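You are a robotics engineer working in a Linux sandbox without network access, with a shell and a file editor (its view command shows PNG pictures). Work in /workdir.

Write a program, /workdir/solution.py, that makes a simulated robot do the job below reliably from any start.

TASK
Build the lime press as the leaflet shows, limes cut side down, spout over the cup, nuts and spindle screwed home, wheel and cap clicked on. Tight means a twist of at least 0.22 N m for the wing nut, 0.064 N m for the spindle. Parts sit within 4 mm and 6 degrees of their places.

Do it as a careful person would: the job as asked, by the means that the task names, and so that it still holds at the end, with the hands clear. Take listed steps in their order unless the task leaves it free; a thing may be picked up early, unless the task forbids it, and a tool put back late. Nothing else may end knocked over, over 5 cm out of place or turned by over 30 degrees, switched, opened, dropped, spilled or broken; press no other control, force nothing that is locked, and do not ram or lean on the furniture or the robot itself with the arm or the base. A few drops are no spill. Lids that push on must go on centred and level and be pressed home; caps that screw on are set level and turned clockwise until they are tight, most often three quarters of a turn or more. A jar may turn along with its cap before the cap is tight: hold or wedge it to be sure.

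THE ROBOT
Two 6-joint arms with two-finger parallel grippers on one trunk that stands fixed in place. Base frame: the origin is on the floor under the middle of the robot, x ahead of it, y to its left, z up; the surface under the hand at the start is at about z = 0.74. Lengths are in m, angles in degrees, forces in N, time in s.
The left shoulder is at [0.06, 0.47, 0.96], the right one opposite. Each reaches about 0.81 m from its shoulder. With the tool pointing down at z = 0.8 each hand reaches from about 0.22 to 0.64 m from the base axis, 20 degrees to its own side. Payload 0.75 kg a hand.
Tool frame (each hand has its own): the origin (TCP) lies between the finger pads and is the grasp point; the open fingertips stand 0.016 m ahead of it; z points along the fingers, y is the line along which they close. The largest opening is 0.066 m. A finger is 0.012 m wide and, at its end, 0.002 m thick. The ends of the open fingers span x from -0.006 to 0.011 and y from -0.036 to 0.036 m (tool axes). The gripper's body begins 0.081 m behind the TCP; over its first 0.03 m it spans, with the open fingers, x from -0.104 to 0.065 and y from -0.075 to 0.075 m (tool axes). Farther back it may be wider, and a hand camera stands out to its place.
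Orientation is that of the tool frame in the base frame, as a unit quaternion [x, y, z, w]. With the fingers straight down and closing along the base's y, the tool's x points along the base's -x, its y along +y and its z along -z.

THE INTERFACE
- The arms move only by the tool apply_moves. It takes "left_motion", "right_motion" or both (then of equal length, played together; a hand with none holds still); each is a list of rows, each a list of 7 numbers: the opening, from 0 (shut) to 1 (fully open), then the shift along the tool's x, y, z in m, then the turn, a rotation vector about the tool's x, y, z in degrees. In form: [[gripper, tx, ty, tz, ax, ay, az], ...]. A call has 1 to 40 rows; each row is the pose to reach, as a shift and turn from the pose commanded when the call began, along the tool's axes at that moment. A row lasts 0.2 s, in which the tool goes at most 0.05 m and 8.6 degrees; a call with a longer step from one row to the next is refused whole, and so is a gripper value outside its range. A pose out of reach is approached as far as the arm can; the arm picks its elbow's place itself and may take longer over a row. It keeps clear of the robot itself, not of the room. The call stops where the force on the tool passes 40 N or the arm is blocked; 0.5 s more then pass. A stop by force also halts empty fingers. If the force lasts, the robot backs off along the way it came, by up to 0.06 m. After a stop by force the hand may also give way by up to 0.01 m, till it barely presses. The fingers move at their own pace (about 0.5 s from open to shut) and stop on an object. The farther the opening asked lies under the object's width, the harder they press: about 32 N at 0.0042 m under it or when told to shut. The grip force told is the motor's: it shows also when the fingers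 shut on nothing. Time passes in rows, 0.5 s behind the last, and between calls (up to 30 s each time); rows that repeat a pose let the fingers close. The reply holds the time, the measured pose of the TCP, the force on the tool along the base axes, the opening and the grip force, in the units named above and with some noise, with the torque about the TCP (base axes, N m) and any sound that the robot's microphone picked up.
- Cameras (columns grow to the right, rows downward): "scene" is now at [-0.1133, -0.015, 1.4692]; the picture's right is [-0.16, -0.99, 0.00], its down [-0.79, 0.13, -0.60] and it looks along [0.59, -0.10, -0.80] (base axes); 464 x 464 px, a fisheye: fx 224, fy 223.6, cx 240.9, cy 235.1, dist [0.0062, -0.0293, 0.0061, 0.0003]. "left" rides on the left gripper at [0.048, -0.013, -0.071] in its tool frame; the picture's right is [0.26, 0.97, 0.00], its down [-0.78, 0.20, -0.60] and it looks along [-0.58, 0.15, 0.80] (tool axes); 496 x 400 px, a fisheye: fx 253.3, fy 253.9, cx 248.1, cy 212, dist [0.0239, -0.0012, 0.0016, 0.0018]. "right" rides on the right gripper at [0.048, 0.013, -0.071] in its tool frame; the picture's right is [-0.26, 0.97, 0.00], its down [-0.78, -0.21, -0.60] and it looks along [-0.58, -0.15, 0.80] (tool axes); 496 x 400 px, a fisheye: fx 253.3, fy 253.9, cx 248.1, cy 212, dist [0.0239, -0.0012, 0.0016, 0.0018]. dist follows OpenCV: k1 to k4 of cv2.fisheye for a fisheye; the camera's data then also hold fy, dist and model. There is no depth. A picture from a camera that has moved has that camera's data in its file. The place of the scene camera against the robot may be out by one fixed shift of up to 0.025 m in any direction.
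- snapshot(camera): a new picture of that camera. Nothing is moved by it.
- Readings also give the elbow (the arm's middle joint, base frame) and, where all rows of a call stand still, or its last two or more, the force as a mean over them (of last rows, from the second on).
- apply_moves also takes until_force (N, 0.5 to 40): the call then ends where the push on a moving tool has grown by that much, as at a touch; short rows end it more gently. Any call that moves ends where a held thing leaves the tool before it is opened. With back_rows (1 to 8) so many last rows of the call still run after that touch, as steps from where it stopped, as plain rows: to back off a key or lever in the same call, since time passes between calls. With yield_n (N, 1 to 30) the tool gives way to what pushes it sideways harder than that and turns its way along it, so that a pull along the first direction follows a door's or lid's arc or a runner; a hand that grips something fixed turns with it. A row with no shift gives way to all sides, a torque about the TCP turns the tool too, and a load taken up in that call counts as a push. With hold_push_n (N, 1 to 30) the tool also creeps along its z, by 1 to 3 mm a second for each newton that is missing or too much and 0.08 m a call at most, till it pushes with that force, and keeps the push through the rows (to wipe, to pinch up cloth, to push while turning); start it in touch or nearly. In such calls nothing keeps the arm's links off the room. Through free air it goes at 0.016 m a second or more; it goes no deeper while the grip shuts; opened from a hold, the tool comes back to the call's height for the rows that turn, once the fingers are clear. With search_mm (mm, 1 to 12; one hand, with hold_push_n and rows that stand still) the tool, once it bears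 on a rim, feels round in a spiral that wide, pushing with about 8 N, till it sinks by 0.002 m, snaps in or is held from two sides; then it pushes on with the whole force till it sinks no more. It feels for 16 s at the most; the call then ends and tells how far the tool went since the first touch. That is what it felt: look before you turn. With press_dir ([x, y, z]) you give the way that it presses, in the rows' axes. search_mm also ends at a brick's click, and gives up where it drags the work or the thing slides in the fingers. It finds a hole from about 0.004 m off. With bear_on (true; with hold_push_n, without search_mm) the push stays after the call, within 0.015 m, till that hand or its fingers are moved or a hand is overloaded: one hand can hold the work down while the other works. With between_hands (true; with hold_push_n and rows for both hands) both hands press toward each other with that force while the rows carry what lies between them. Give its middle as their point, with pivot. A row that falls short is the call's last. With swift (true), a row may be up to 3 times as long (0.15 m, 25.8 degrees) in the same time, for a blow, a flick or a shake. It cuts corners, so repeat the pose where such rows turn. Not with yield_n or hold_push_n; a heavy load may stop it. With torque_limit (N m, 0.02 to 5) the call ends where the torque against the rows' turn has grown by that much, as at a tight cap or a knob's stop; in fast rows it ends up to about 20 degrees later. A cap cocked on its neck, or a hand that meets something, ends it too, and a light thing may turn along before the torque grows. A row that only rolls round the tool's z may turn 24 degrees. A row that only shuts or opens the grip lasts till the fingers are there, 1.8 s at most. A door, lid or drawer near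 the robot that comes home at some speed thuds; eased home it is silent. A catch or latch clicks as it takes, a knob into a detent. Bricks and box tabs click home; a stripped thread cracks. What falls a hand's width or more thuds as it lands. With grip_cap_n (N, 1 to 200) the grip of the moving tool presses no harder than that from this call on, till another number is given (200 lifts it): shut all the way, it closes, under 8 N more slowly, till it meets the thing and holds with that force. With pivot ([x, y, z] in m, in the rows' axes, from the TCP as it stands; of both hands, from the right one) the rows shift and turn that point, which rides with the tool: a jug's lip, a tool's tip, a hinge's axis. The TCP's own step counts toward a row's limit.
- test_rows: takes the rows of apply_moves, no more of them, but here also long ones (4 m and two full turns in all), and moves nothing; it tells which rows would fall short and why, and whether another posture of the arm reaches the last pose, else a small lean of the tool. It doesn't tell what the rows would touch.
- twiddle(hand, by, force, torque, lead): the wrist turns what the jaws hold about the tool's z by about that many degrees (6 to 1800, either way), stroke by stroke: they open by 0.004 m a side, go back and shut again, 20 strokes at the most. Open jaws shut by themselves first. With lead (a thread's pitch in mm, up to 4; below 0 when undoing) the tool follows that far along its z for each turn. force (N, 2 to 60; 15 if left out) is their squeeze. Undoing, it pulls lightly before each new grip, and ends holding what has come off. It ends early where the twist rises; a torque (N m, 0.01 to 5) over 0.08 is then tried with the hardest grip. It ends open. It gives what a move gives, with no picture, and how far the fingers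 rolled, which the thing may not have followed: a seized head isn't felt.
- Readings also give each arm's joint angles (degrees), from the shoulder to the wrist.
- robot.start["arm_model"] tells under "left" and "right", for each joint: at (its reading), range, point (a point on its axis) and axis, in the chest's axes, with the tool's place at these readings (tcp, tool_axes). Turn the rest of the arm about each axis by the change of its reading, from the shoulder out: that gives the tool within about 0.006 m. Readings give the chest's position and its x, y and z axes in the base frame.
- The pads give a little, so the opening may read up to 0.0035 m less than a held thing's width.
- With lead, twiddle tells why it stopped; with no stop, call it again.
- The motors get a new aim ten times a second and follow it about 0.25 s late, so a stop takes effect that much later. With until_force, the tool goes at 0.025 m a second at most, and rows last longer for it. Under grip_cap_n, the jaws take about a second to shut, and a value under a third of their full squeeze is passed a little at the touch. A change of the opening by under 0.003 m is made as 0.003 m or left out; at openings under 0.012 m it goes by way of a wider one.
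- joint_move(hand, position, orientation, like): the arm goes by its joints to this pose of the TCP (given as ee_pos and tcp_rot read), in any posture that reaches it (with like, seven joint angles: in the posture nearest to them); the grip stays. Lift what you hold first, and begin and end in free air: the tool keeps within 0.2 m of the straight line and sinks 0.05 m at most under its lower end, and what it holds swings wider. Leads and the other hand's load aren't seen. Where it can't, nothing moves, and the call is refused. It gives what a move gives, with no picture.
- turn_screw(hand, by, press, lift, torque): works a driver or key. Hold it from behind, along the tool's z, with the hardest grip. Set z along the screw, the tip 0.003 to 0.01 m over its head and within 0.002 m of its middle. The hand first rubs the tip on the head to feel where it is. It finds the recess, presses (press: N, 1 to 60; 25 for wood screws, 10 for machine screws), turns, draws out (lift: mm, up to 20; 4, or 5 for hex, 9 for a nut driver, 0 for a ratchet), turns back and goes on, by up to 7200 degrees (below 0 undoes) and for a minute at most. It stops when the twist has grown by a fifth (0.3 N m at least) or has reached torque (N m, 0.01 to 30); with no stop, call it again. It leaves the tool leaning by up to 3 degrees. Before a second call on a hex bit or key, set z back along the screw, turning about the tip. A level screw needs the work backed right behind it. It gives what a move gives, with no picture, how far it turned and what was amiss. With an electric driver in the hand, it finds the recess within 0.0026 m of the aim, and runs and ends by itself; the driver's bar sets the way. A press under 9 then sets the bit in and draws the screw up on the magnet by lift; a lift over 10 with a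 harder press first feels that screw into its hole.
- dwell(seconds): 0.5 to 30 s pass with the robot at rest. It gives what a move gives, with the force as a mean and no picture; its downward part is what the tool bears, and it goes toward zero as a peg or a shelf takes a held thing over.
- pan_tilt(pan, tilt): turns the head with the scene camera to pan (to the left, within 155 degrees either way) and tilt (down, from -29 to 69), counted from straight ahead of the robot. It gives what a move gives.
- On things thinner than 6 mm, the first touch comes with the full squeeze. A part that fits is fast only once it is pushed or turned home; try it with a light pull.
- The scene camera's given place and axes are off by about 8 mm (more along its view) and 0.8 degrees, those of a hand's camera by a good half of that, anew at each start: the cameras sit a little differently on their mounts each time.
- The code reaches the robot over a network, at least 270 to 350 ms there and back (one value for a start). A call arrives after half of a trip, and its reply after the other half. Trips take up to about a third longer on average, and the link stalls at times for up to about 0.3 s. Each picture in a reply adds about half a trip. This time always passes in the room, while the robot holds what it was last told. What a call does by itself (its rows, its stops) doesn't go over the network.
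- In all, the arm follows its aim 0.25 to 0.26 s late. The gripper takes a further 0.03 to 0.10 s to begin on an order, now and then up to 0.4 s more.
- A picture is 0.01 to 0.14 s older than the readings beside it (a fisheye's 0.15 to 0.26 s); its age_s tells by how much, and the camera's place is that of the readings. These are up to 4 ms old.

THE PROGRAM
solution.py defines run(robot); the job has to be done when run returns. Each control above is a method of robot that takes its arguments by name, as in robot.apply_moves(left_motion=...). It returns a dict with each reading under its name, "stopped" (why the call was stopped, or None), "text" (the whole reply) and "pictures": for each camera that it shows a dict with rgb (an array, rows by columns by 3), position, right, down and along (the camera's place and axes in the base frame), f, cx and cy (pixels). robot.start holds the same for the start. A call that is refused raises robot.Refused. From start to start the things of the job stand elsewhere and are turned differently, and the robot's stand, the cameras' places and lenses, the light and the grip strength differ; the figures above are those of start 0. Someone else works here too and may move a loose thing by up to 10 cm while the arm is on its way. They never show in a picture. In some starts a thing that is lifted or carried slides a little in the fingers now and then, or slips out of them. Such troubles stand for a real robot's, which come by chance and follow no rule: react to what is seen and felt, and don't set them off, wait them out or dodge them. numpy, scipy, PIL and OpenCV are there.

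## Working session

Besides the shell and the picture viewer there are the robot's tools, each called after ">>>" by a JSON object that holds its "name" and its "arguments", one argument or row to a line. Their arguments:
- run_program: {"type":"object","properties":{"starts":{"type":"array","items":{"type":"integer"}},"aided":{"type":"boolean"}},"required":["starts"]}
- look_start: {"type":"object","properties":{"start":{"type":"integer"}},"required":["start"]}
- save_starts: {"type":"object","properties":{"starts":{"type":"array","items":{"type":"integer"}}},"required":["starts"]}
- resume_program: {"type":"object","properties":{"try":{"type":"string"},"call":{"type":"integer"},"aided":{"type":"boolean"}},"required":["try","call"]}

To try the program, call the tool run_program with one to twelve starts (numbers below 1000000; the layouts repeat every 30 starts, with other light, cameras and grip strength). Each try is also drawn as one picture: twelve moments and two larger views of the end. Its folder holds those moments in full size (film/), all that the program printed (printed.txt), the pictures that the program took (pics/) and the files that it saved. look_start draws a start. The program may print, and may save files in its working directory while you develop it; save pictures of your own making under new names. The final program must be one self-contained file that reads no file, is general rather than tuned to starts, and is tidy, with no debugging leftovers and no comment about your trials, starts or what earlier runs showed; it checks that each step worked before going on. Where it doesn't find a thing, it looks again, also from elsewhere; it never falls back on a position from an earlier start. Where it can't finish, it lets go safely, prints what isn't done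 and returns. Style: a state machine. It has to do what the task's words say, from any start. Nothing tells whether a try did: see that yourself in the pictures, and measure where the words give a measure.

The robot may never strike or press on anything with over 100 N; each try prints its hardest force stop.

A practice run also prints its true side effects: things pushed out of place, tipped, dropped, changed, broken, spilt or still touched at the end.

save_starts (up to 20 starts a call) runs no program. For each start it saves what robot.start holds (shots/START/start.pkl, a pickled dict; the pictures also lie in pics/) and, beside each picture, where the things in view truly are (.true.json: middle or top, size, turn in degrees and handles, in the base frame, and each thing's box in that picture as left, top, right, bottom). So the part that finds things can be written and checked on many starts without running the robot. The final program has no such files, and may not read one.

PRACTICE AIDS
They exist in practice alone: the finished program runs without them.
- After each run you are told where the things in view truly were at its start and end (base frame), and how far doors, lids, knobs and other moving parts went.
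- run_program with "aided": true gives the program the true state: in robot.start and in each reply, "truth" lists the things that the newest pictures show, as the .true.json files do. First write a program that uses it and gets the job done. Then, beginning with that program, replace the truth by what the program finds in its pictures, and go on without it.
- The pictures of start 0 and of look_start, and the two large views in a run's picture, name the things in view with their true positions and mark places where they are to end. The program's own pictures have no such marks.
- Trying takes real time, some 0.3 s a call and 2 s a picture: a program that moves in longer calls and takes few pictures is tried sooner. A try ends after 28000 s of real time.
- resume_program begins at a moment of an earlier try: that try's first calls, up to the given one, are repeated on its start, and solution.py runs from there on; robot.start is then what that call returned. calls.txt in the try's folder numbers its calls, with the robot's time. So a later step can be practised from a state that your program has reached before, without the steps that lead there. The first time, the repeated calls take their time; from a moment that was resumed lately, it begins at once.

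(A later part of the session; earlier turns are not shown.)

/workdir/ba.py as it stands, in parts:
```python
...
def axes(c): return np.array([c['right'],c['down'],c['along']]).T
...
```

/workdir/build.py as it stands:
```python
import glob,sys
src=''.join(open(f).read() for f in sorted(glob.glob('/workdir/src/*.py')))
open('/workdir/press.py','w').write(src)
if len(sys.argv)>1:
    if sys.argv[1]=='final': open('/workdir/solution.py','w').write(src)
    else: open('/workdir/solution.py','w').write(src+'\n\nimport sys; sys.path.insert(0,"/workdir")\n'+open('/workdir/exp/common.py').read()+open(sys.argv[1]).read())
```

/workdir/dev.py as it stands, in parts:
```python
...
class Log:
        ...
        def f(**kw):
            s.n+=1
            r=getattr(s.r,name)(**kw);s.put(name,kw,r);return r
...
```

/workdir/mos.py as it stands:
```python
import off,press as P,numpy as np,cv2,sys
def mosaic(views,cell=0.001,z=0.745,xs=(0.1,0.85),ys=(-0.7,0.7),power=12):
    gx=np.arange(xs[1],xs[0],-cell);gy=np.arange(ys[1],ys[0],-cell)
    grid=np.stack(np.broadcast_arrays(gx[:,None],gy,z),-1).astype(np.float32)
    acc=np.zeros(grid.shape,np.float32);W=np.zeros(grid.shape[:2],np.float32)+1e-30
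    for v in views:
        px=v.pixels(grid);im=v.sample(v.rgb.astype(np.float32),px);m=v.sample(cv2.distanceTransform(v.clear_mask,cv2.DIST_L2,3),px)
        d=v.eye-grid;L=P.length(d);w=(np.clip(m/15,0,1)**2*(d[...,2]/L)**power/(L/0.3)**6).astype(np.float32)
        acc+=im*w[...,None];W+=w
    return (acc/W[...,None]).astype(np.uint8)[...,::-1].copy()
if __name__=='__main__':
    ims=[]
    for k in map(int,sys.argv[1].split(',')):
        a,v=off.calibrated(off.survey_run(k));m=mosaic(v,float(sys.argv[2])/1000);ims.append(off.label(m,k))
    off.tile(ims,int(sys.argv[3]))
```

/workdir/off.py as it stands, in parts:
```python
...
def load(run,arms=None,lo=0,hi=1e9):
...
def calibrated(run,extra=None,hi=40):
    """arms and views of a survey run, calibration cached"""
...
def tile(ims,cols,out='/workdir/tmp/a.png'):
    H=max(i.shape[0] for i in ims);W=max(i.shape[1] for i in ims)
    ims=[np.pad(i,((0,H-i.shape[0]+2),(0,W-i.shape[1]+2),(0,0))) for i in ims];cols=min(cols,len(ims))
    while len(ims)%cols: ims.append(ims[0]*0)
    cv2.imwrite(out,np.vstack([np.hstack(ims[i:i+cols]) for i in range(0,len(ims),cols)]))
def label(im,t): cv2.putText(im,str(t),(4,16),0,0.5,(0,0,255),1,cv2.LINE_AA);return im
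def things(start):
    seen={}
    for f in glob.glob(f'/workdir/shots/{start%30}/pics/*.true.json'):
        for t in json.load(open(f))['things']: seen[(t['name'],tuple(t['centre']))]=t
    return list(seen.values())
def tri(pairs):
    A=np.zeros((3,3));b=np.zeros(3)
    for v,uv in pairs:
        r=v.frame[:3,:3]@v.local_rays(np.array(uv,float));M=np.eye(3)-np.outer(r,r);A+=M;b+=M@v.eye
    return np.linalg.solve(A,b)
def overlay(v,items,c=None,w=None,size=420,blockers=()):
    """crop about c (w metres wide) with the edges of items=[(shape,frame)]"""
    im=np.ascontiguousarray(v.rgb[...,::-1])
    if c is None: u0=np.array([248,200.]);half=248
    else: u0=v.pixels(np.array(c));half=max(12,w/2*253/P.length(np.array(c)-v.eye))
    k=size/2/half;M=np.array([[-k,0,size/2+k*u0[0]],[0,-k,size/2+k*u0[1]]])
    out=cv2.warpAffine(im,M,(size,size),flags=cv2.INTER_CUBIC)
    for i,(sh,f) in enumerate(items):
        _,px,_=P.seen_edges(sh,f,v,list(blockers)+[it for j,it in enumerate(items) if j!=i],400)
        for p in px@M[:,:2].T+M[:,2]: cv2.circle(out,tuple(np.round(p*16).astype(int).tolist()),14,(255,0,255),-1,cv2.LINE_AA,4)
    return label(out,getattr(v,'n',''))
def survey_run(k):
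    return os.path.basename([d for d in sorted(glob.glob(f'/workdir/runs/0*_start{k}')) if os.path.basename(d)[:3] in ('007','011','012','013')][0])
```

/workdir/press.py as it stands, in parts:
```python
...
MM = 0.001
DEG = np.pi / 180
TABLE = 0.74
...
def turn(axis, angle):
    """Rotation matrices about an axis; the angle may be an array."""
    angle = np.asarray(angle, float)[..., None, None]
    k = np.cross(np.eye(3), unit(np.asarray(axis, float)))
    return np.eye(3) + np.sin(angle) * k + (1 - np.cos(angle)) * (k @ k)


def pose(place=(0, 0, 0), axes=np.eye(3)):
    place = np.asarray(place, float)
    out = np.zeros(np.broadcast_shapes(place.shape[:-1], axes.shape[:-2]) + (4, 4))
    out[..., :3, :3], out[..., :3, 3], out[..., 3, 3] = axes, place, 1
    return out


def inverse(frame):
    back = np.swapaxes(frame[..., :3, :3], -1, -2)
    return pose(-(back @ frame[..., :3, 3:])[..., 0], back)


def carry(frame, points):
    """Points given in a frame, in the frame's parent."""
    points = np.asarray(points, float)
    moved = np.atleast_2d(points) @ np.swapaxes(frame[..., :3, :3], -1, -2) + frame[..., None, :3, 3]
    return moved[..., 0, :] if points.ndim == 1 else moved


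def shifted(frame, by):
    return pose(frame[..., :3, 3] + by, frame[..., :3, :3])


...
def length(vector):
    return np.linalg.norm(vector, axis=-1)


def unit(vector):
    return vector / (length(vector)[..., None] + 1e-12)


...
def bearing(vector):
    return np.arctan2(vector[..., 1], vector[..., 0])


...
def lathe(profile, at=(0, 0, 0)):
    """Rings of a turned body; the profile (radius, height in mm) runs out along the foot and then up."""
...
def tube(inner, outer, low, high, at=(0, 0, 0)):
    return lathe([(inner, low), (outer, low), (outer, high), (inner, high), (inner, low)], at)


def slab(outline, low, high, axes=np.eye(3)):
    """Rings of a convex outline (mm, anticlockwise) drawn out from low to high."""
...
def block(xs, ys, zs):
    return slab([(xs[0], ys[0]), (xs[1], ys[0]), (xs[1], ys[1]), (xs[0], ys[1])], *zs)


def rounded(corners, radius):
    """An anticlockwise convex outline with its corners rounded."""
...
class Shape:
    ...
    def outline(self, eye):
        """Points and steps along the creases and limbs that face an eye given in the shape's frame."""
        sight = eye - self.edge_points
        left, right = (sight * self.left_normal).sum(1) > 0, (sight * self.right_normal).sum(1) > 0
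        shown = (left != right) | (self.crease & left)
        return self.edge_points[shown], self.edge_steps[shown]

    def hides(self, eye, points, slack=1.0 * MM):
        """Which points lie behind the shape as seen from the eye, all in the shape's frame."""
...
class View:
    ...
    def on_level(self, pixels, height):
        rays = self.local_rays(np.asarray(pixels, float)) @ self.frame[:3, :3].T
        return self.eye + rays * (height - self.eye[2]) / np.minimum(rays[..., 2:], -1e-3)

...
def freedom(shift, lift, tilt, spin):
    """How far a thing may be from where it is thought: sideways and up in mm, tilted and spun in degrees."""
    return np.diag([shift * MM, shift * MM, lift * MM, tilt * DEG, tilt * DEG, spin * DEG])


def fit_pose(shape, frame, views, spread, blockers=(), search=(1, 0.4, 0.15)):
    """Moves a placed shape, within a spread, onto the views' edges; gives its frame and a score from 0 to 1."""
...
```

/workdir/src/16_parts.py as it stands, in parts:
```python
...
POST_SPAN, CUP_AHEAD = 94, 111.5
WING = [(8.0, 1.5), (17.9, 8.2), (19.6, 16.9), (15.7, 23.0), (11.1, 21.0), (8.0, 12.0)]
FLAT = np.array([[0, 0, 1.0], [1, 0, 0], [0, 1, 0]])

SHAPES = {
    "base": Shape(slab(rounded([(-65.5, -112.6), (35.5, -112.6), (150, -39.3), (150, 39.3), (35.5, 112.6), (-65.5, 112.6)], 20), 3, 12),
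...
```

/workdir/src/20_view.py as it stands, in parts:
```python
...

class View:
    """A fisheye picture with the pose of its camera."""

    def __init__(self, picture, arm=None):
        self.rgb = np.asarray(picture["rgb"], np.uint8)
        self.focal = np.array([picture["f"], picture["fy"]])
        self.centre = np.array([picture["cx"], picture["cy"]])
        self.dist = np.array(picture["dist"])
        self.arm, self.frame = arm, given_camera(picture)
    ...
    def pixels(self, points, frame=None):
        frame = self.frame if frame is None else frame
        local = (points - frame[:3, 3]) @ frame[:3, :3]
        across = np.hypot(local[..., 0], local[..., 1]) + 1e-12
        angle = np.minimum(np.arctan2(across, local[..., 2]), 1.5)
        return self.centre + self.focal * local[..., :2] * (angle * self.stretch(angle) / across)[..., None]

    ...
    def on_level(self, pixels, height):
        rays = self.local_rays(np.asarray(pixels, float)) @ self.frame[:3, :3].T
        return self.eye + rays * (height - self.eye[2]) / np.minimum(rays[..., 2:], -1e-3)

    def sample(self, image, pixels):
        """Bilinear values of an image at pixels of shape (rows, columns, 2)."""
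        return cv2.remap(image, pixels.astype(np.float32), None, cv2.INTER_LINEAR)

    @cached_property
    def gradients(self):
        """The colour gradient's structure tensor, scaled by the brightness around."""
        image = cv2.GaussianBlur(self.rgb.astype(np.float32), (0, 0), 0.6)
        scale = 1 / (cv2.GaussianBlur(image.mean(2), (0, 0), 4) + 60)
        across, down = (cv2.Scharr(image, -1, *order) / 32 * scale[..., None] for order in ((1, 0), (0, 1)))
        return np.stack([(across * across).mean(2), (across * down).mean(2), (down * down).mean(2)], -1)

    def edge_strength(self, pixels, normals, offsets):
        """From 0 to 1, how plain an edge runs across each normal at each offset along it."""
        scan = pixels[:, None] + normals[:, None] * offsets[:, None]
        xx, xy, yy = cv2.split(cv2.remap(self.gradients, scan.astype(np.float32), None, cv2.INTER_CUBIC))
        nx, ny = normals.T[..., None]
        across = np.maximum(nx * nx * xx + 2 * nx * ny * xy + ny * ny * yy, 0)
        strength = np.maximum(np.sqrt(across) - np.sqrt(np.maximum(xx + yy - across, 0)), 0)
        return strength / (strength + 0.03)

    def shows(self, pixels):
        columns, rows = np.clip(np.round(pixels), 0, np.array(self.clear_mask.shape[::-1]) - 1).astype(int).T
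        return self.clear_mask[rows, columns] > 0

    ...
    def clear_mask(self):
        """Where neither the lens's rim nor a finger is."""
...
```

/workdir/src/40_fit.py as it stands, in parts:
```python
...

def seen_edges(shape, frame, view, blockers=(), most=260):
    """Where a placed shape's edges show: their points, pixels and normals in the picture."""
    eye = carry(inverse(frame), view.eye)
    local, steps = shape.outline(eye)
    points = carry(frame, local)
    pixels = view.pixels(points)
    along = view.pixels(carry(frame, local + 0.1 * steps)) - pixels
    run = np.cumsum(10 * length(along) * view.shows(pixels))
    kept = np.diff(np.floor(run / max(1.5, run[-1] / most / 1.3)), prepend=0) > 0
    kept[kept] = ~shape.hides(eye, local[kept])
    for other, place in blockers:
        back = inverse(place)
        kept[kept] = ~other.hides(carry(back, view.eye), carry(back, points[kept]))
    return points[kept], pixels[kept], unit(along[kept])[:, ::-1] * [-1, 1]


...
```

View /workdir/tmp/a.png

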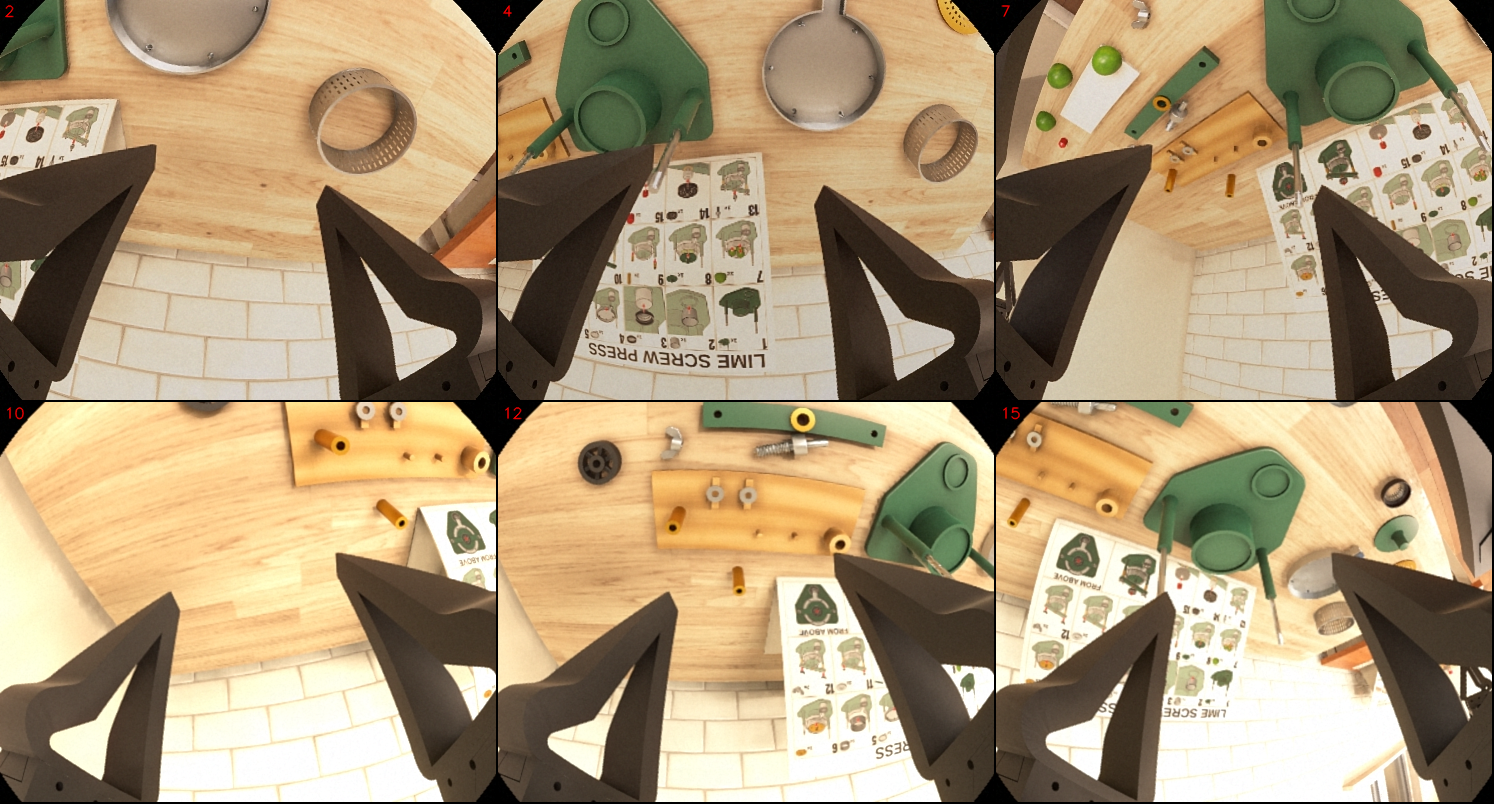

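```bash
cd /workdir; cat > tmp/m.py <<'EOF'
import off,mos,cv2,numpy as np,press as P
a,V=off.calibrated(off.survey_run(17))
T=lambda *l:off.tri([(V[i],uv) for i,uv in l])
bl=T((4,(264,153)),(2,(117,99)),(7,(473,82)),(15,(260,185)));tl=T((4,(279,375)),(15,(236,320)));br=T((12,(279,175)),(10,(419,103)),(15,(59,116)),(7,(260,168)));tr=T((12,(291,378)),(7,(296,298)))
print(bl,tl,br,tr,V[12].on_level((268,250),.74))
ims=[]
for k,c in ((14,(0.58,-0.26)),(11,(0.533,-0.296))):
  a,V=off.calibrated(off.survey_run(k))
  for z in (0.748,0.759):
    m=mos.mosaic(V,0.0004,z,(c[0]-.07,c[0]+.07),(c[1]-.16,c[1]+.16));ims.append(m)
off.tile(ims,2)
EOF
python3 tmp/m.py
```

```text
[0.615 0.258 0.746] [0.751 0.264 1.014] [ 0.628 -0.161  0.746] [ 0.761 -0.157  0.995] [ 0.821 -0.149  0.74 ]
```

View /workdir/tmp/a.png

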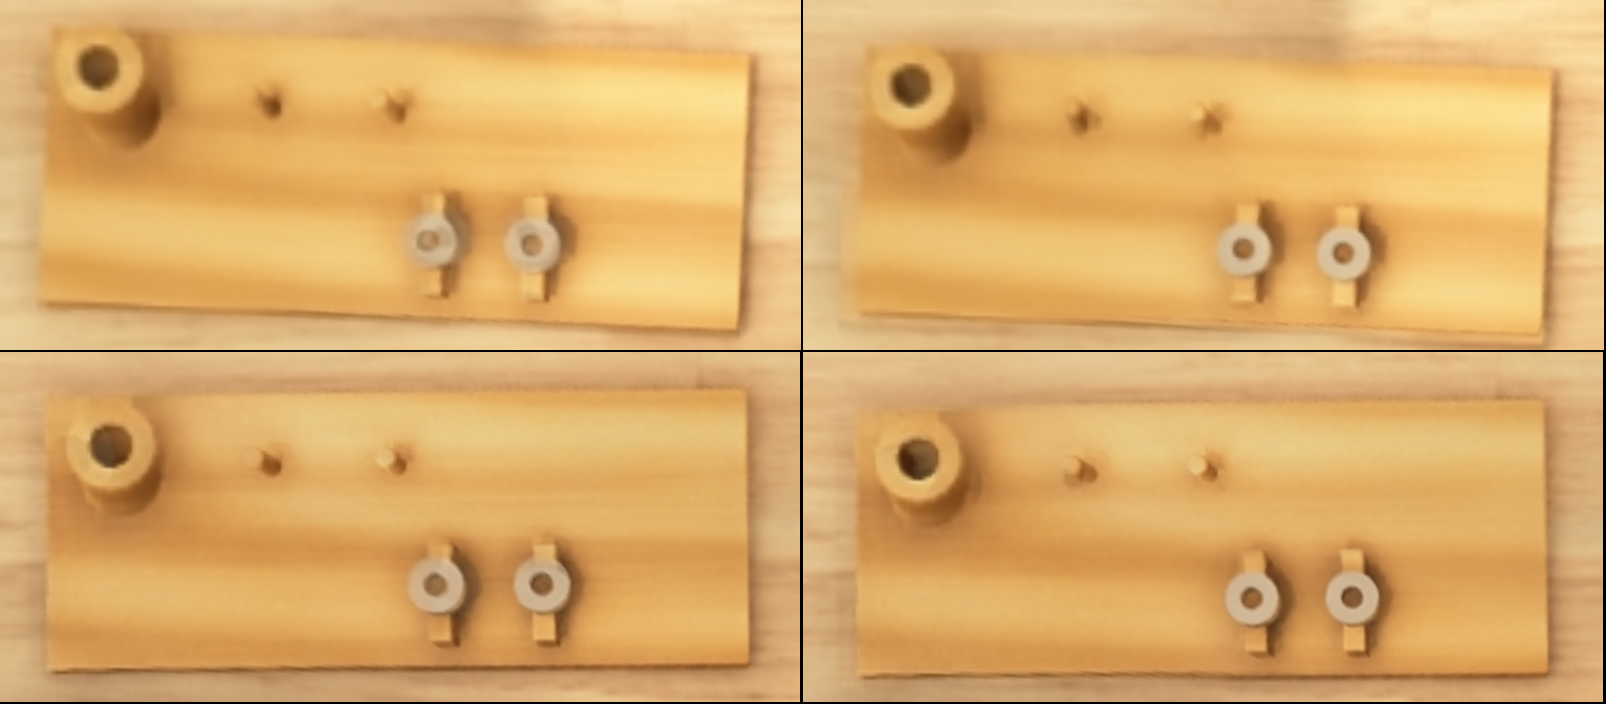

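```bash
cd /workdir
python3 - <<'EOF'
import re
s=open('/workdir/src/16_parts.py').read()
s=s[:s.index('SHAPES = {')]
s+='''BASE_OUTLINE = [(-65.5, -112.6), (35.5, -112.6), (150, -39.3), (150, 39.3), (35.5, 112.6), (-65.5, 112.6)]
DOME = [(22.4 * abs(np.cos(a)) ** 0.92, 25.6 * np.sin(a) ** 0.92) for a in np.linspace(0, np.pi / 2, 12)]


class Kind(Shape):
    """A kind of thing: its colour, the height of its plainest outline, how many turns about its axis look
    the same (0 for a round thing) and the ways it may lie, each as a tilt and a spin about its axis."""

    def __init__(self, colour, level, folds, *lofts, rests=(), spacing=2.5):
        super().__init__(*lofts, spacing=spacing * MM)
        self.colour, self.level, self.folds = colour, level * MM, folds
        self.rests = [turn(Y, tilt * DEG) @ turn(Z, spin * DEG) for tilt, spin in ((0, 0), *rests)]

    def resting(self, axes, place, support=TABLE):
        """The frame with these axes that lies on a level support, its middle over a place."""
        middle = axes @ self.middle
        return pose((*(place[:2] - middle[:2]), support - (self.corners @ axes[2]).min()), axes)


KINDS = {
    "base": Kind("green", 12, 1, slab(rounded(BASE_OUTLINE, 20), 3, 12),
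                 lathe([(0, 12), (47, 12), (47, 72), (41.1, 72), (41.1, 66), (0, 66)]),
                 tube(24, 27.5, 12, 15, (CUP_AHEAD, 0, 0)), block((0, 5), (0, 5), (0, 3)),
                 *[lathe([(0, 12), (8.7, 12), (8.7, 112), (3.8, 112), (3.8, 195), (0, 195)], (0, y, 0))
                   for y in (-POST_SPAN, POST_SPAN)], spacing=3),
    "leaflet": Kind("paper", 8, 1, slab([(0, 0), (195, 0), (135, 265), (1, 4)], -210, 210, turn(X, np.pi / 2)),
                    spacing=5),
    "rack": Kind("wood", 8, 1, block((-55, 55), (-140, 140), (0, 8)), tube(7.5, 15.5, 8, 40, (24, 110, 0)),
                 *[lathe([(0, 8), (3.2, 8), (3.2, 22), (0, 22)], (25, y, 0)) for y in (0, 50)],
                 *[block((-46, -6), (y - 4, y + 4), (8, 16)) for y in (-18, -60)], spacing=3),
    "board": Kind("white", 8, 2, block((-38, 38), (-95, 95), (0, 8)), spacing=3),
    "pan": Kind("steel", 28, 1, lathe([(0, 0), (40, 0), (40, 6.5), (76, 6.5), (76, 28), (74, 28), (74, 9), (0, 9)]),
                block((75, 102.5), (-13.7, 13.7), (6.5, 9)), block((75, 102.5), (-13.7, -11.4), (9, 23)),
                block((75, 102.5), (11.4, 13.7), (9, 23)), spacing=3),
    "ring": Kind("steel", 50, 0, tube(55.7, 59.2, 0, 50), spacing=3),
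    "plate": Kind("green", 8, 0, lathe([(0, 0), (53.6, 0), (53.6, 5.5), (15.7, 5.8), (11.8, 12), (11.3, 39), (0, 39)])),
    "sieve": Kind("brass", 2, 0, lathe([(0, 0), (53.8, 0), (53.8, 2), (5.3, 2), (5.3, 24), (0, 24)])),
    "crossbar": Kind("green", 16, 2, block((-15, 15), (-110, 110), (0, 16)), tube(7.6, 14.1, 16, 19.7),
                     *[tube(4.69, 4.7, 16, 16.01, (0, y, 0)) for y in (-POST_SPAN, POST_SPAN)]),
    "lime": Kind("lime", 8, 0, lathe([(0, 0), *DOME]), spacing=2),
    "wheel": Kind("black", 16, 0, tube(20.9, 27.9, 1, 14.5), tube(5.4, 11, 0, 16), spacing=2),
    "strainer": Kind("black", 28, 0, lathe([(15, 0), (16, 0), (21, 11), (27.5, 11), (27.5, 23), (26, 23),
                                            (26, 12.3), (20.2, 12.3), (15, 0)]), spacing=2),
    "cup": Kind("steel", 40, 0, lathe([(0, 0), (22.8, 0), (25.8, 40), (24.8, 40), (21.8, 1.5), (0, 1.5)]), spacing=2),
    "cap": Kind("red", 12, 0, lathe([(5.2, 0), (8.8, 0), (8.8, 13.3), (5, 17.8), (0, 17.8)]), spacing=1),
    "sleeve": Kind("brass", 50, 0, tube(4.4, 8.9, 0, 50), rests=[(90, 0)], spacing=1.5),
    "washer": Kind("steel", 16, 0, tube(4.4, 10.6, 0, 3), spacing=1),
    "spindle": Kind("steel", 16, 0, lathe([(0, 0), (3.6, 0), (6.9, 3.7), (6.9, 46), (14, 46), (14, 61), (4.6, 61),
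                                           (4.6, 88), (0, 88)]), rests=[(85, 0)], spacing=1.5),
    "nut": Kind("steel", 16, 2, tube(4.3, 8.45, 0, 11.3), slab(WING, -1.7, 1.7, FLAT),
                slab(WING, -1.7, 1.7, turn(Z, np.pi) @ FLAT), rests=[(90, 20), (90, -20), (120, 0)], spacing=1),
}
COUNTS = {"lime": 3, "sleeve": 2, "washer": 2, "nut": 2}
FIXTURES = ("leaflet", "rack", "board")


@dataclass(eq=False)
class Thing:
    name: str
    frame: np.ndarray
    built: bool = False

    @property
    def kind(self):
        return KINDS[self.name]

    @property
    def middle(self):
        return carry(self.frame, self.kind.middle)

    @property
    def points(self):
        return carry(self.frame, self.kind.points)
'''
open('/workdir/src/16_parts.py','w').write(s)
EOF
python3 build.py; cat > tmp/m.py <<'EOF'
import off,mos,cv2,numpy as np,press as P,json
for k in (0,7): 
  for t in off.things(k): print(t['name'],t['centre'],t.get('size'),t.get('yaw_deg',t.get('turn')),[x for x in t if x not in('name','centre','size')]) if k==0 else 0
EOF
python3 tmp/m.py
```

```text
screw press base [0.397, 0.083, 0.837] [0.226, 0.216, 0.195] None ['yaw', 'tilt', 'foot_top_z', 'box']
juice cup [0.22, -0.076, 0.76] [0.052, 0.051, 0.04] None ['yaw', 'tilt', 'foot_top_z', 'box']
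pip strainer [0.262, 0.252, 0.751] [0.056, 0.053, 0.023] None ['yaw', 'tilt', 'foot_top_z', 'box']
juice pan [0.433, 0.302, 0.754] [0.152, 0.179, 0.028] None ['yaw', 'tilt', 'foot_top_z', 'box']
slotted press ring [0.464, 0.468, 0.765] [0.119, 0.117, 0.05] None ['yaw', 'tilt', 'foot_top_z', 'box']
brass sieve [0.311, 0.543, 0.752] [0.107, 0.107, 0.024] None ['yaw', 'tilt', 'foot_top_z', 'box']
lime half [0.226, 0.108, 0.753] [0.046, 0.046, 0.026] None ['yaw', 'tilt', 'foot_top_z', 'box']
lime half [0.223, -0.21, 0.761] [0.046, 0.046, 0.026] None ['yaw', 'tilt', 'foot_top_z', 'box']
lime half [0.446, -0.39, 0.753] [0.046, 0.046, 0.026] None ['yaw', 'tilt', 'foot_top_z', 'box']
press plate [0.237, 0.391, 0.759] [0.108, 0.108, 0.039] None ['yaw', 'tilt', 'foot_top_z', 'box']
crossbar [0.365, -0.211, 0.75] [0.22, 0.03, 0.02] None ['yaw', 'tilt', 'foot_top_z', 'box']
brass sleeve [0.54, 0.011, 0.765] [0.018, 0.018, 0.05] None ['yaw', 'tilt', 'foot_top_z', 'box']
washer [0.447, -0.22, 0.757] [0.021, 0.021, 0.003] None ['yaw', 'tilt', 'foot_top_z', 'box']
brass sleeve [0.316, -0.175, 0.765] [0.018, 0.018, 0.05] None ['yaw', 'tilt', 'foot_top_z', 'box']
washer [0.447, -0.26, 0.757] [0.021, 0.021, 0.003] None ['yaw', 'tilt', 'foot_top_z', 'box']
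wing nut [0.369, -0.455, 0.748] [0.04, 0.017, 0.023] None ['yaw', 'tilt', 'foot_top_z']
```

```bash
cd /workdir; python3 - <<'EOF'
s=open('src/40_fit.py').read()
s=s.replace('''    for other, place in blockers:
        back = inverse(place)
        kept[kept] = ~other.hides(carry(back, view.eye), carry(back, points[kept]))
''','''    kept[kept] = ~hidden_by(blockers, view.eye, points[kept])
''').replace('''def seen_edges(''','''def hidden_by(things, eye, points):
    hidden = np.zeros(len(points), bool)
    for thing in things:
        back = inverse(thing.frame)
        hidden |= thing.kind.hides(carry(back, eye), carry(back, points))
    return hidden


def seen_edges(''')
open('src/40_fit.py','w').write(s)
s=open('src/20_view.py').read()
s=s.replace('''class View:''','''def above(value, limit, width):
    """A soft step from 0 to 1."""
    return np.clip(0.5 + (value - limit) / width, 0, 1)


def tints(image, window):
    """How well each pixel fits each colour, from 0 to 1; the window spans the surroundings, in pixels."""
    image = np.clip(image, 0, 255).astype(np.uint8)
    around = cv2.medianBlur(image, window | 1)
    (red, green, blue), usual = (np.log(i + np.float32(8)).transpose(2, 0, 1) for i in (image, around))
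    warm, yellow, dark = red - green, green - blue, usual[0] - red
    greenish, grey = above(-warm, 0.08, 0.15), above(-yellow, -0.38, 0.2) * above(0.14, np.abs(warm - 0.12), 0.08)
    paler = above(usual[1] - usual[2] - yellow, 0.08, 0.1)
    return {"green": greenish * above(-yellow, -0.85, 0.3), "lime": greenish * above(yellow, 0.8, 0.3),
            "red": above(warm, 0.7, 0.3), "brass": above(warm, 0.03, 0.1) * above(yellow, 0.95, 0.4),
            "black": above(dark, 0.7, 0.4) * above(0.4, np.abs(warm - 0.1), 0.2) * above(-yellow, -0.7, 0.3),
            "steel": grey * np.maximum(above(dark, 0.14, 0.14), paler) * above(-dark, -1.1, 0.4),
            "wood": above(warm, 0.14, 0.1) * above(yellow, 0.48, 0.2),
            "white": above(-yellow, -0.1, 0.1) * above(red, 5.2, 0.3),
            "paper": above(-warm, -0.09, 0.08) * above(-yellow, -0.3, 0.15)}


class View:''')
s=s.replace('''    def edge_strength(''','''    @cached_property
    def tints(self):
        return tints(self.rgb, 101)

    def edge_strength(''')
open('src/20_view.py','w').write(s)
s=open('off.py').read()
s=s.replace("[it for j,it in enumerate(items) if j!=i]","[P.Thing(next(n for n,k in P.KINDS.items() if k is it[0]),it[1]) for j,it in enumerate(items) if j!=i]")
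open('off.py','w').write(s)
EOF
python3 build.py; cat > tmp/m.py <<'EOF'
import off,mos,cv2,numpy as np,press as P,json
ims=[]
col=dict(green=(0,120,0),lime=(0,255,120),red=(0,0,255),brass=(0,200,255),black=(255,0,255),steel=(255,150,0),wood=(40,70,120),white=(160,160,160))
for k in (2,5,9,10,19,20):
  a,V=off.calibrated(off.survey_run(k));m=mos.mosaic(V,0.0018,0.752,(0.15,0.8),(-.66,.68))
  t=P.tints(m[...,::-1],111);ims.append(np.clip(sum(t[c][...,None]*np.array(v) for c,v in col.items()),0,255).astype(np.uint8))
off.tile(ims,2)
EOF
python3 tmp/m.py
```

```text
(no output)
```

View /workdir/tmp/a.png

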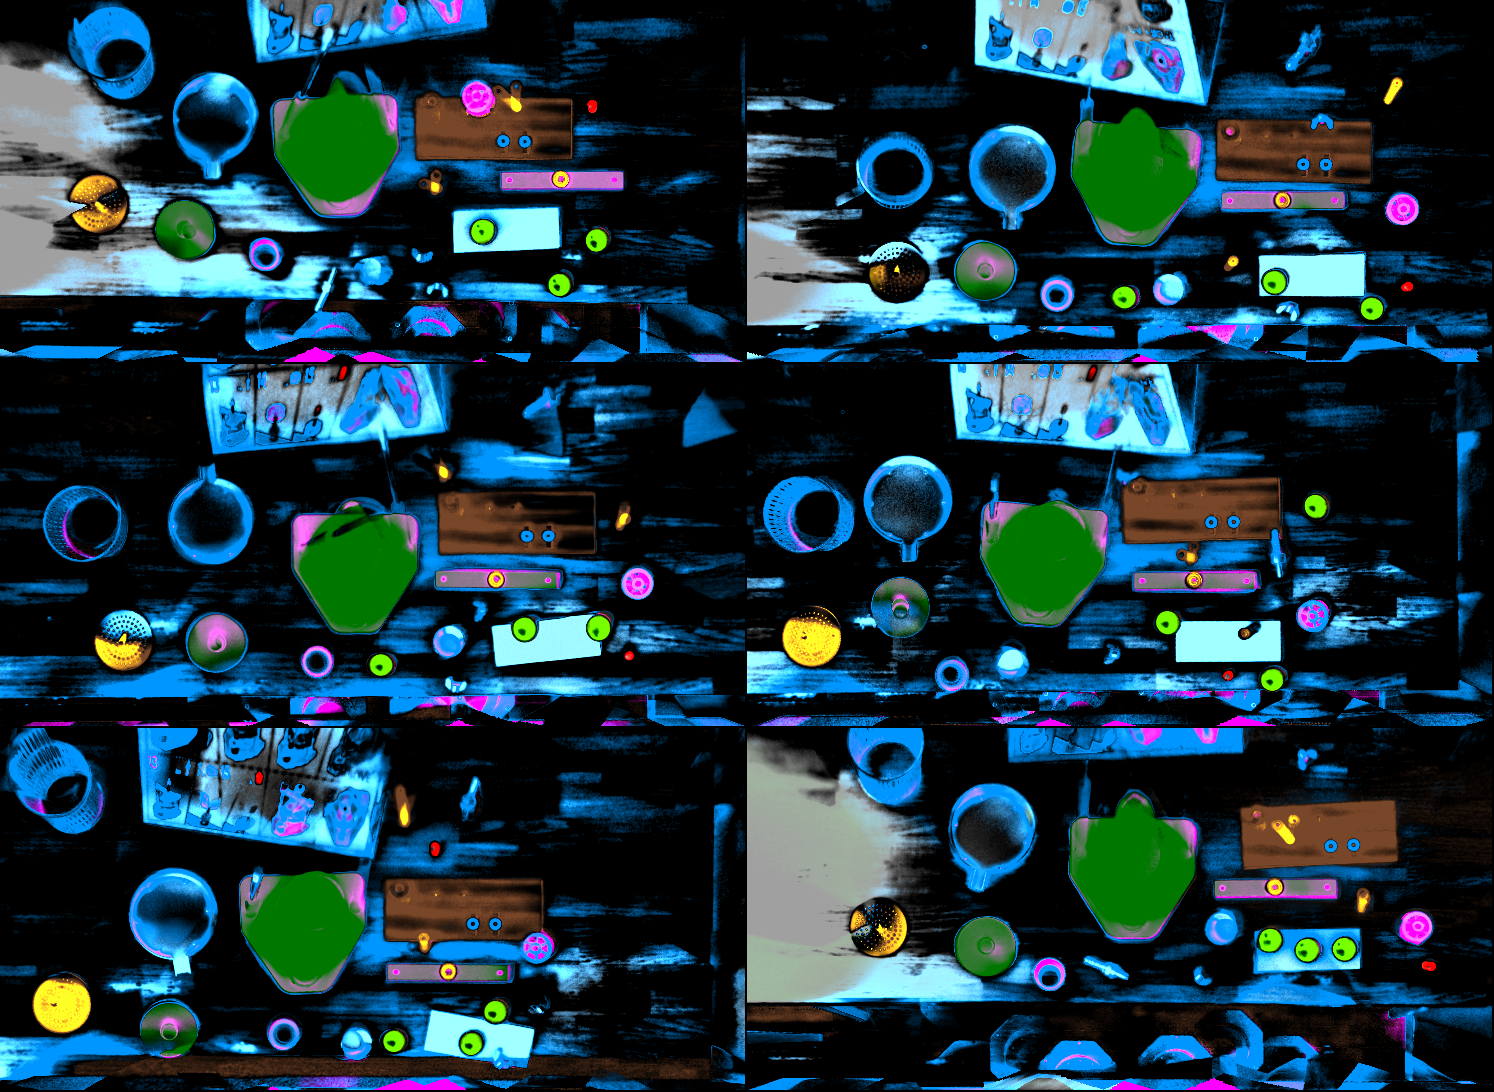

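```bash
cd /workdir; python3 - <<'EOF'
s=open('src/20_view.py').read()
a=s.index('    greenish, grey');b=s.index('class View:')
s=s[:a]+'''    greenish, dull = above(-warm, 0.08, 0.15), above(0.17, np.abs(warm - 0.13), 0.1) * above(-yellow, -0.45, 0.2)
    return {"green": greenish * above(-yellow, -0.85, 0.3), "lime": greenish * above(yellow, 0.8, 0.3),
            "red": above(warm, 0.7, 0.3), "brass": above(warm, 0.03, 0.1) * above(yellow, 0.95, 0.4),
            "black": dull * above(dark, 0.6, 0.5), "steel": dull * above(dark, 0.12, 0.16),
            "wood": above(warm, 0.14, 0.1) * above(yellow, 0.48, 0.2),
            "white": above(-yellow, -0.1, 0.1) * above(red, 5.2, 0.3),
            "paper": above(-warm, -0.1, 0.08) * above(-yellow, -0.3, 0.15) * (1 - greenish)}


def edge_tensor(image):
    """The colour gradient's structure tensor (xx, xy, yy), scaled by the brightness around."""
    image = cv2.GaussianBlur(image.astype(np.float32), (0, 0), 0.6)
    scale = 1 / (cv2.GaussianBlur(image.mean(2), (0, 0), 4) + 60)
    across, down = (cv2.Scharr(image, -1, *order) / 32 * scale[..., None] for order in ((1, 0), (0, 1)))
    return np.stack([(across * across).mean(2), (across * down).mean(2), (down * down).mean(2)], -1)


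'''+s[b:]
s=s.replace('''    around = cv2.medianBlur(image, window | 1)
    (red, green, blue), usual = (np.log(i + np.float32(8)).transpose(2, 0, 1) for i in (image, around))
    warm, yellow, dark = red - green, green - blue, usual[0] - red
''','''    red, green, blue = np.log(image + np.float32(8)).transpose(2, 0, 1)
    around = np.log(cv2.medianBlur(image[..., 0].copy(), window | 1) + np.float32(8))
    warm, yellow, dark = red - green, green - blue, around - red
''')
a=s.index('''        """The colour gradient's structure tensor, scaled''');b=s.index('''    @cached_property
    def tints''')
s=s[:a]+'        return edge_tensor(self.rgb)\n\n'+s[b:]
open('src/20_view.py','w').write(s)
s=open('src/16_parts.py').read()
s=s.replace('''its colour, the height of its plainest outline, how many turns about its axis look
    the same (0 for a round thing) and the ways it may lie, each as a tilt and a spin about its axis."""''','''its colour, the height of its plainest outline, the sweep of turns in which it looks
    different when upright, and the other ways it may lie, each as a tilt and a spin about its axis."""''')
s=s.replace('level, folds, *lofts','level, sweep, *lofts').replace('self.level, self.folds = colour, level * MM, folds','self.level, self.sweep = colour, level * MM, sweep * DEG')
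for a,b in [('"green", 12, 1,','"green", 12, 360,'),('"paper", 8, 1,','"paper", 8, 70,'),('"wood", 8, 1,','"wood", 8, 360,'),('"white", 8, 2,','"white", 8, 180,'),('"steel", 28, 1,','"steel", 28, 360,'),('"green", 16, 2,','"green", 16, 180,'),('"steel", 16, 2,','"steel", 16, 180,'),('"brass", 2, 0','"brass", 4, 0'),('"green", 8, 0','"green", 4, 0'),('"red", 12, 0','"red", 16, 0'),('"green", 12, 360','"green", 16, 360')]:
    s=s.replace(a,b)
open('src/16_parts.py','w').write(s)
EOF
cat > src/50_find.py <<'EOF'


# ---------------------------------------------------------------- finding things

CELL = 1.5 * MM
WORK_AREA = np.array([[0.13, -0.68], [0.83, 0.74]])


def free_sight(view, tall):
    """From 0 to 1, how far each pixel is from the fingers and from the given tall things."""
    mask = view.clear_mask.copy()
    for thing in tall:
        cover = np.zeros_like(mask)
        columns, rows = np.clip(view.pixels(thing.points), 0, np.array(mask.shape[::-1]) - 1).astype(int).T
        cover[rows, columns] = 1
        cover = cv2.dilate(cover, np.ones((9, 9), np.uint8))
        mask[cv2.erode(cover, np.ones((5, 5), np.uint8)) > 0] = 0
    return np.minimum(cv2.distanceTransform(mask, cv2.DIST_L2, 3) / 10, 1) ** 2 + 1e-5 * view.clear_mask


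class Chart:
    """The table as seen from above, put together from views, sharp at one height."""

    def __init__(self, views, level, area, tall):
        self.low, self.level = area[0], level
        xs, ys = (np.arange(low, high, CELL) for low, high in area.T)
        grid = np.stack(np.broadcast_arrays(xs[:, None], ys, TABLE + level), -1)
        coarse = cv2.resize(grid, None, fx=0.25, fy=0.25)
        total = np.full((*grid.shape[:2], 4), 1e-20, np.float32)
        for view in views:
            sight = view.eye - coarse
            weight = unit(sight)[..., 2] ** 10 / (length(sight) / 0.3) ** 6
            fine = cv2.resize(np.dstack([view.pixels(coarse), weight]).astype(np.float32), grid.shape[1::-1])
            weight = fine[..., 2] * view.sample(free_sight(view, tall).astype(np.float32), fine[..., :2])
            total += view.sample(cv2.cvtColor(view.rgb, cv2.COLOR_RGB2RGBA), fine[..., :2]) * weight[..., None]
        self.image = total[..., :3] / total[..., 3:] * 255
        self.tints = tints(self.image, 81)
        xx, xy, yy = cv2.split(edge_tensor(self.image))
        strength = np.hypot(xx - yy, 2 * xy) ** 0.5 + 1e-9
        self.edges = np.dstack([yy - xx, 2 * xy]) / (strength * (strength + 0.03))[..., None]

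    def stencil(self, kind, axes, cell):
        """What edges and colour to expect of a thing with these axes, around its middle."""
        frame = kind.resting(axes, np.zeros(2), 0)
        eye = carry(inverse(frame), 20 * Z)
        points, steps = kind.outline(eye)
        heights = np.abs(carry(frame, points)[:, 2] - self.level)
        kept = heights < heights.min() + 12 * MM
        kept[kept] = ~kind.hides(eye, points[kept])
        points, steps = carry(frame, points[kept]), steps[kept] @ axes.T
        body = carry(frame, kind.points)
        half = int(np.abs(body[:, :2]).max() / cell) + 5
        stencil = np.zeros((2 * half + 1, 2 * half + 1, 3), np.float32)
        doubled, share = 2 * bearing(steps), length(steps[:, :2]) / length(steps[:, :2]).sum()
        np.add.at(stencil, tuple(np.round(points[:, :2] / cell).astype(int).T + half),
                  np.column_stack([-np.cos(doubled), -np.sin(doubled), 0 * share]) * share[:, None])
        inside = np.zeros(stencil.shape[:2], np.uint8)
        inside[tuple(np.round(body[:, :2] / cell).astype(int).T + half)] = 1
        inside = cv2.morphologyEx(inside, cv2.MORPH_CLOSE, np.ones((3, 3), np.uint8))
        border = cv2.dilate(inside, np.ones((7, 7), np.uint8)) - inside
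        stencil[..., 2] = 0.4 * (inside / inside.sum() - 0.5 * border / border.sum())
        return stencil

    def guesses(self, kind, rest):
        """Frames where the chart looks like a thing lying in one way, with their scores, the best first."""
        shrink = 2 if kind.radius > 0.09 else 1
        cell = CELL * shrink
        layers = cv2.GaussianBlur(np.dstack([self.edges, self.tints[kind.colour]]), (0, 0), 0.8 * shrink)
        layers = layers[::shrink, ::shrink].copy()
        sweep = kind.sweep if rest[2, 2] > 0.99 else 2 * np.pi
        yaws = np.linspace(-sweep / 2, sweep / 2, int(sweep * kind.radius / cell / 3) + 1, endpoint=False)
        best, best_yaw = np.full(layers.shape[:2], -1, np.float32), np.zeros(layers.shape[:2])
        for yaw in yaws:
            stencil = self.stencil(kind, turn(Z, yaw) @ rest, cell)
            padded = cv2.copyMakeBorder(layers, *[len(stencil) // 2] * 4, cv2.BORDER_CONSTANT)
            score = cv2.matchTemplate(padded, stencil, cv2.TM_CCORR)
            best_yaw[score > best] = yaw
            best = np.maximum(best, score)
        peaks = np.argwhere((best == cv2.dilate(best, np.ones((11, 11), np.uint8))) & (best > 0.08))
        return [(best[i, j], kind.resting(turn(Z, best_yaw[i, j]) @ rest, self.low + np.array([i, j]) * cell))
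                for i, j in peaks]


def best_views(views, thing, others, count=4):
    """The views that show a thing best: near, and with little of it hidden."""
    points = thing.points[::len(thing.kind.points) // 40 + 1]
    worth = np.array([view.shows(view.pixels(points)).mean() / length(view.eye - thing.middle) ** 2 for view in views])
    for index in np.argsort(-worth)[:2 * count]:
        worth[index] *= 1 - hidden_by(others, views[index].eye, points).mean()
        worth[index] *= 1e3
    return [views[index] for index in np.argsort(-worth)[:count] if worth[index] > 0.1 * worth.max()]


def colour_agreement(thing, views, others):
    """The share of a thing's visible surface that has its colour."""
    stride = len(thing.kind.points) // 150 + 1
    points, normals = thing.points[::stride], thing.kind.normals[::stride] @ thing.frame[:3, :3].T
    found = [0.0]
    for view in views:
        seen = points[((unit(view.eye - points) * normals).sum(1) > 0.3) & view.shows(view.pixels(points))]
        seen = seen[~hidden_by([thing, *others], view.eye, seen)]
        if len(seen):
            found += list(view.sample(view.tints[thing.kind.colour], view.pixels(seen)[None])[0])
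    return float(np.mean(found))


def overlaps(thing, other):
    """Whether a thing's middle lies where another thing is."""
    if other.name in ("rack", "board") and thing.kind.radius < 0.05:
        return False
    gap = length((other.points - thing.middle)[:, :2]).min()
    return gap < 7 * MM or length(thing.middle[:2] - other.middle[:2]) < min(0.7 * other.kind.radius, 0.05)


def find(name, views, known, charts, area=WORK_AREA, tries=4):
    """Things of a kind that the views show beside the known ones, with their scores, the best first."""
    kind, guesses, found = KINDS[name], [], []
    tall = [thing for thing in known if thing.name in ("base", "leaflet")]
    for rest in kind.rests:
        level = kind.level if rest[2, 2] > 0.99 else 16 * MM
        if (level, len(tall)) not in charts:
            charts[level, len(tall)] = Chart(views, level, area, tall)
        guesses += charts[level, len(tall)].guesses(kind, rest)
    spread = freedom(6, 9, 12, 12) if kind.radius < 0.05 else freedom(8, 2, 1, 4)
    for first_score, frame in sorted(guesses, key=lambda guess: -guess[0]):
        thing = Thing(name, frame)
        if any(overlaps(thing, other) for other in known):
            continue
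        if any(length(thing.middle - other.middle) < 8 * MM for _, other in found):
            continue
        thing.frame = shifted(frame, Z * max(0, support_under(thing, known) - TABLE))
        near = [other for other in known if other.name == "base" or length(other.middle - thing.middle) < 0.2]
        good = best_views(views, thing, near)
        thing.frame, score = fit_pose(kind, thing.frame, good, spread, near)
        thing.info = (first_score, score, colour_agreement(thing, good, near))
        found.append((score + 0.5 * first_score + 0.3 * thing.info[2], thing))
        if len(found) >= tries:
            break
    return sorted(found, key=lambda pair: -pair[0])


def support_under(thing, known):
    """The height of the table, or of the fixture, under a thing's middle."""
    heights = [TABLE]
    for other in known:
        if other.name in ("rack", "board") and thing.kind.radius < 0.05:
            points = other.points
            heights += list(np.minimum(points[length((points - thing.middle)[:, :2]) < 4 * MM, 2], TABLE + 16 * MM))
    return max(heights)
EOF
python3 build.py; cat > det.py <<'EOF'
import off,press as P,numpy as np,sys,time,pickle
NAMES={'screw press base':'base','juice cup':'cup','pip strainer':'strainer','juice pan':'pan','slotted press ring':'ring','brass sieve':'sieve','lime half':'lime','press plate':'plate','brass sleeve':'sleeve','wing nut':'nut','hand wheel':'wheel','end cap':'cap'}
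def truth(k): return [(NAMES.get(t['name'],t['name']),np.array(t['centre']),t) for t in off.things(k)]
if __name__=='__main__':
  for k in eval(sys.argv[1]):
    a,V=off.calibrated(off.survey_run(k));known=[];charts={};T=truth(k);t0=time.time();rec={}
    for name in P.KINDS:
        n=P.COUNTS.get(name,1);t=time.time();f=P.find(name,V,known,charts,tries=n+(6 if name in('nut','spindle') else 2));took=[]
        for s,th in f:
            if len(took)<n and not any(P.overlaps(th,o) for o in took): took.append(th)
        known+=took;rec[name]=[(s,th.frame,th.info,th in took) for s,th in f]
        if len(sys.argv)>2: print(k,name,f'{time.time()-t:.1f}s',' | '.join(f"{'*' if th in took else ''}{np.array(th.info).round(2)} "+(f"e{min([P.length(c-th.middle)*1e3 for nn,c,_ in T if nn==name]+[999]):.0f}") for s,th in f[:n+2]))
    miss=[(nn,round(min([P.length(c-th.middle)*1e3 for th in known if th.name==nn]+[999]))) for nn,c,_ in T]
    print(k,f'{time.time()-t0:.0f}s',[m for m in miss if m[1]>8],flush=True)
    pickle.dump(([(t.name,t.frame) for t in known],rec),open(f'tmp/det{k}.pkl','wb'))
EOF
python3 det.py [3] v
```

```text
3 base 5.7s *[0.84 0.48 0.92] e2 | [0.38 0.26 0.65] e82 | [0.35 0.11 0.37] e100
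3 leaflet 1.9s *[0.48 0.29 0.54] e999 | [0.48 0.27 0.51] e999 | [0.47 0.18 0.47] e999
3 rack 4.1s *[0.54 0.38 0.6 ] e999 | [0.39 0.29 0.67] e999 | [0.34 0.22 0.31] e999
3 board 1.5s *[0.36 0.68 0.  ] e999 | [0.33 0.63 0.01] e999 | [0.32 0.62 0.01] e999
3 pan 3.2s *[0.52 0.41 0.17] e4 | [0.4  0.16 0.47] e246 | [0.4  0.14 0.41] e226
3 ring 1.0s *[0.73 0.56 0.83] e3 | [0.41 0.17 0.25] e459 | [0.39 0.19 0.08] e335
3 plate 1.0s *[0.84 0.62 0.73] e3 | [0.45 0.5  0.  ] e206 | [0.26 0.1  0.47] e38
3 sieve 0.5s *[0.67 0.59 0.48] e3 | [0.25 0.21 0.  ] e939 | [0.23 0.16 0.  ] e930
3 crossbar 2.5s *[0.38 0.2  0.29] e105 | [0.22 0.21 0.  ] e310 | [0.23 0.17 0.  ] e57
3 lime 0.6s *[0.6  0.49 0.  ] e245 | *[0.55 0.42 0.  ] e191 | [0.42 0.39 0.  ] e186 | *[0.4  0.37 0.  ] e452 | [0.44 0.35 0.  ] e259
3 wheel 0.5s *[0.34 0.22 0.06] e999 | [0.32 0.18 0.15] e999 | [0.29 0.18 0.01] e999
3 strainer 0.4s *[0.35 0.25 0.15] e442 | [0.33 0.21 0.05] e480 | [0.33 0.17 0.01] e372
3 cup 1.0s *[0.5  0.35 0.63] e406 | [0.47 0.34 0.64] e421 | [0.45 0.2  0.59] e620
3 cap 0.3s *[0.57 0.4  0.  ] e999 | [0.56 0.38 0.  ] e999 | [0.55 0.23 0.19] e999
3 sleeve 4.0s *[0.69 0.71 0.81] e2 | *[0.65 0.6  0.75] e3 | [0.67 0.26 0.49] e21 | [0.52 0.24 0.09] e121
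3 washer 0.4s *[0.77 0.56 0.3 ] e3 | *[0.6  0.18 0.35] e406 | [0.71 0.12 0.17] e557 | [0.55 0.09 0.01] e531
3 spindle 5.7s *[0.74 0.18 0.36] e999 | [0.65 0.18 0.38] e999 | [0.73 0.17 0.22] e999
3 nut 9.2s *[0.55 0.25 0.63] e466 | *[0.55 0.2  0.52] e325 | [0.55 0.22 0.44] e466 | [0.55 0.24 0.37] e10
3 44s [('cup', 406), ('strainer', 442), ('lime', 245), ('lime', 191), ('lime', 247), ('crossbar', 105), ('washer', 39), ('nut', 325)]
```

```bash
cd /workdir; cat > showdet.py <<'EOF'
import off,mos,press as P,numpy as np,sys,pickle,cv2
def draw(m,things,xs,ys,cell):
    for n,f in things:
        k=P.KINDS[n];pts=P.carry(f,k.outline(P.carry(P.inverse(f),f[:3,3]+20*P.Z))[0]);pts=pts[pts[:,2]<0.80]
        for p in pts: cv2.circle(m,(int((ys[1]-p[1])/cell),int((xs[1]-p[0])/cell)),0,(255,0,255) if n in('nut','spindle') else (255,0,0),-1)
    return m
if __name__=='__main__':
  ims=[];xs=(0.13,0.83);ys=(-.68,.74);c=float(sys.argv[2])/1e3
  for k in eval(sys.argv[1]):
    a,V=off.calibrated(off.survey_run(k));ims.append(off.label(draw(mos.mosaic(V,c,0.75,xs,ys),pickle.load(open(f'tmp/det{k}.pkl','rb'))[0],xs,ys,c),k))
  off.tile(ims,2)
EOF
python3 showdet.py [3] 1.4
```

```text
(no output)
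```

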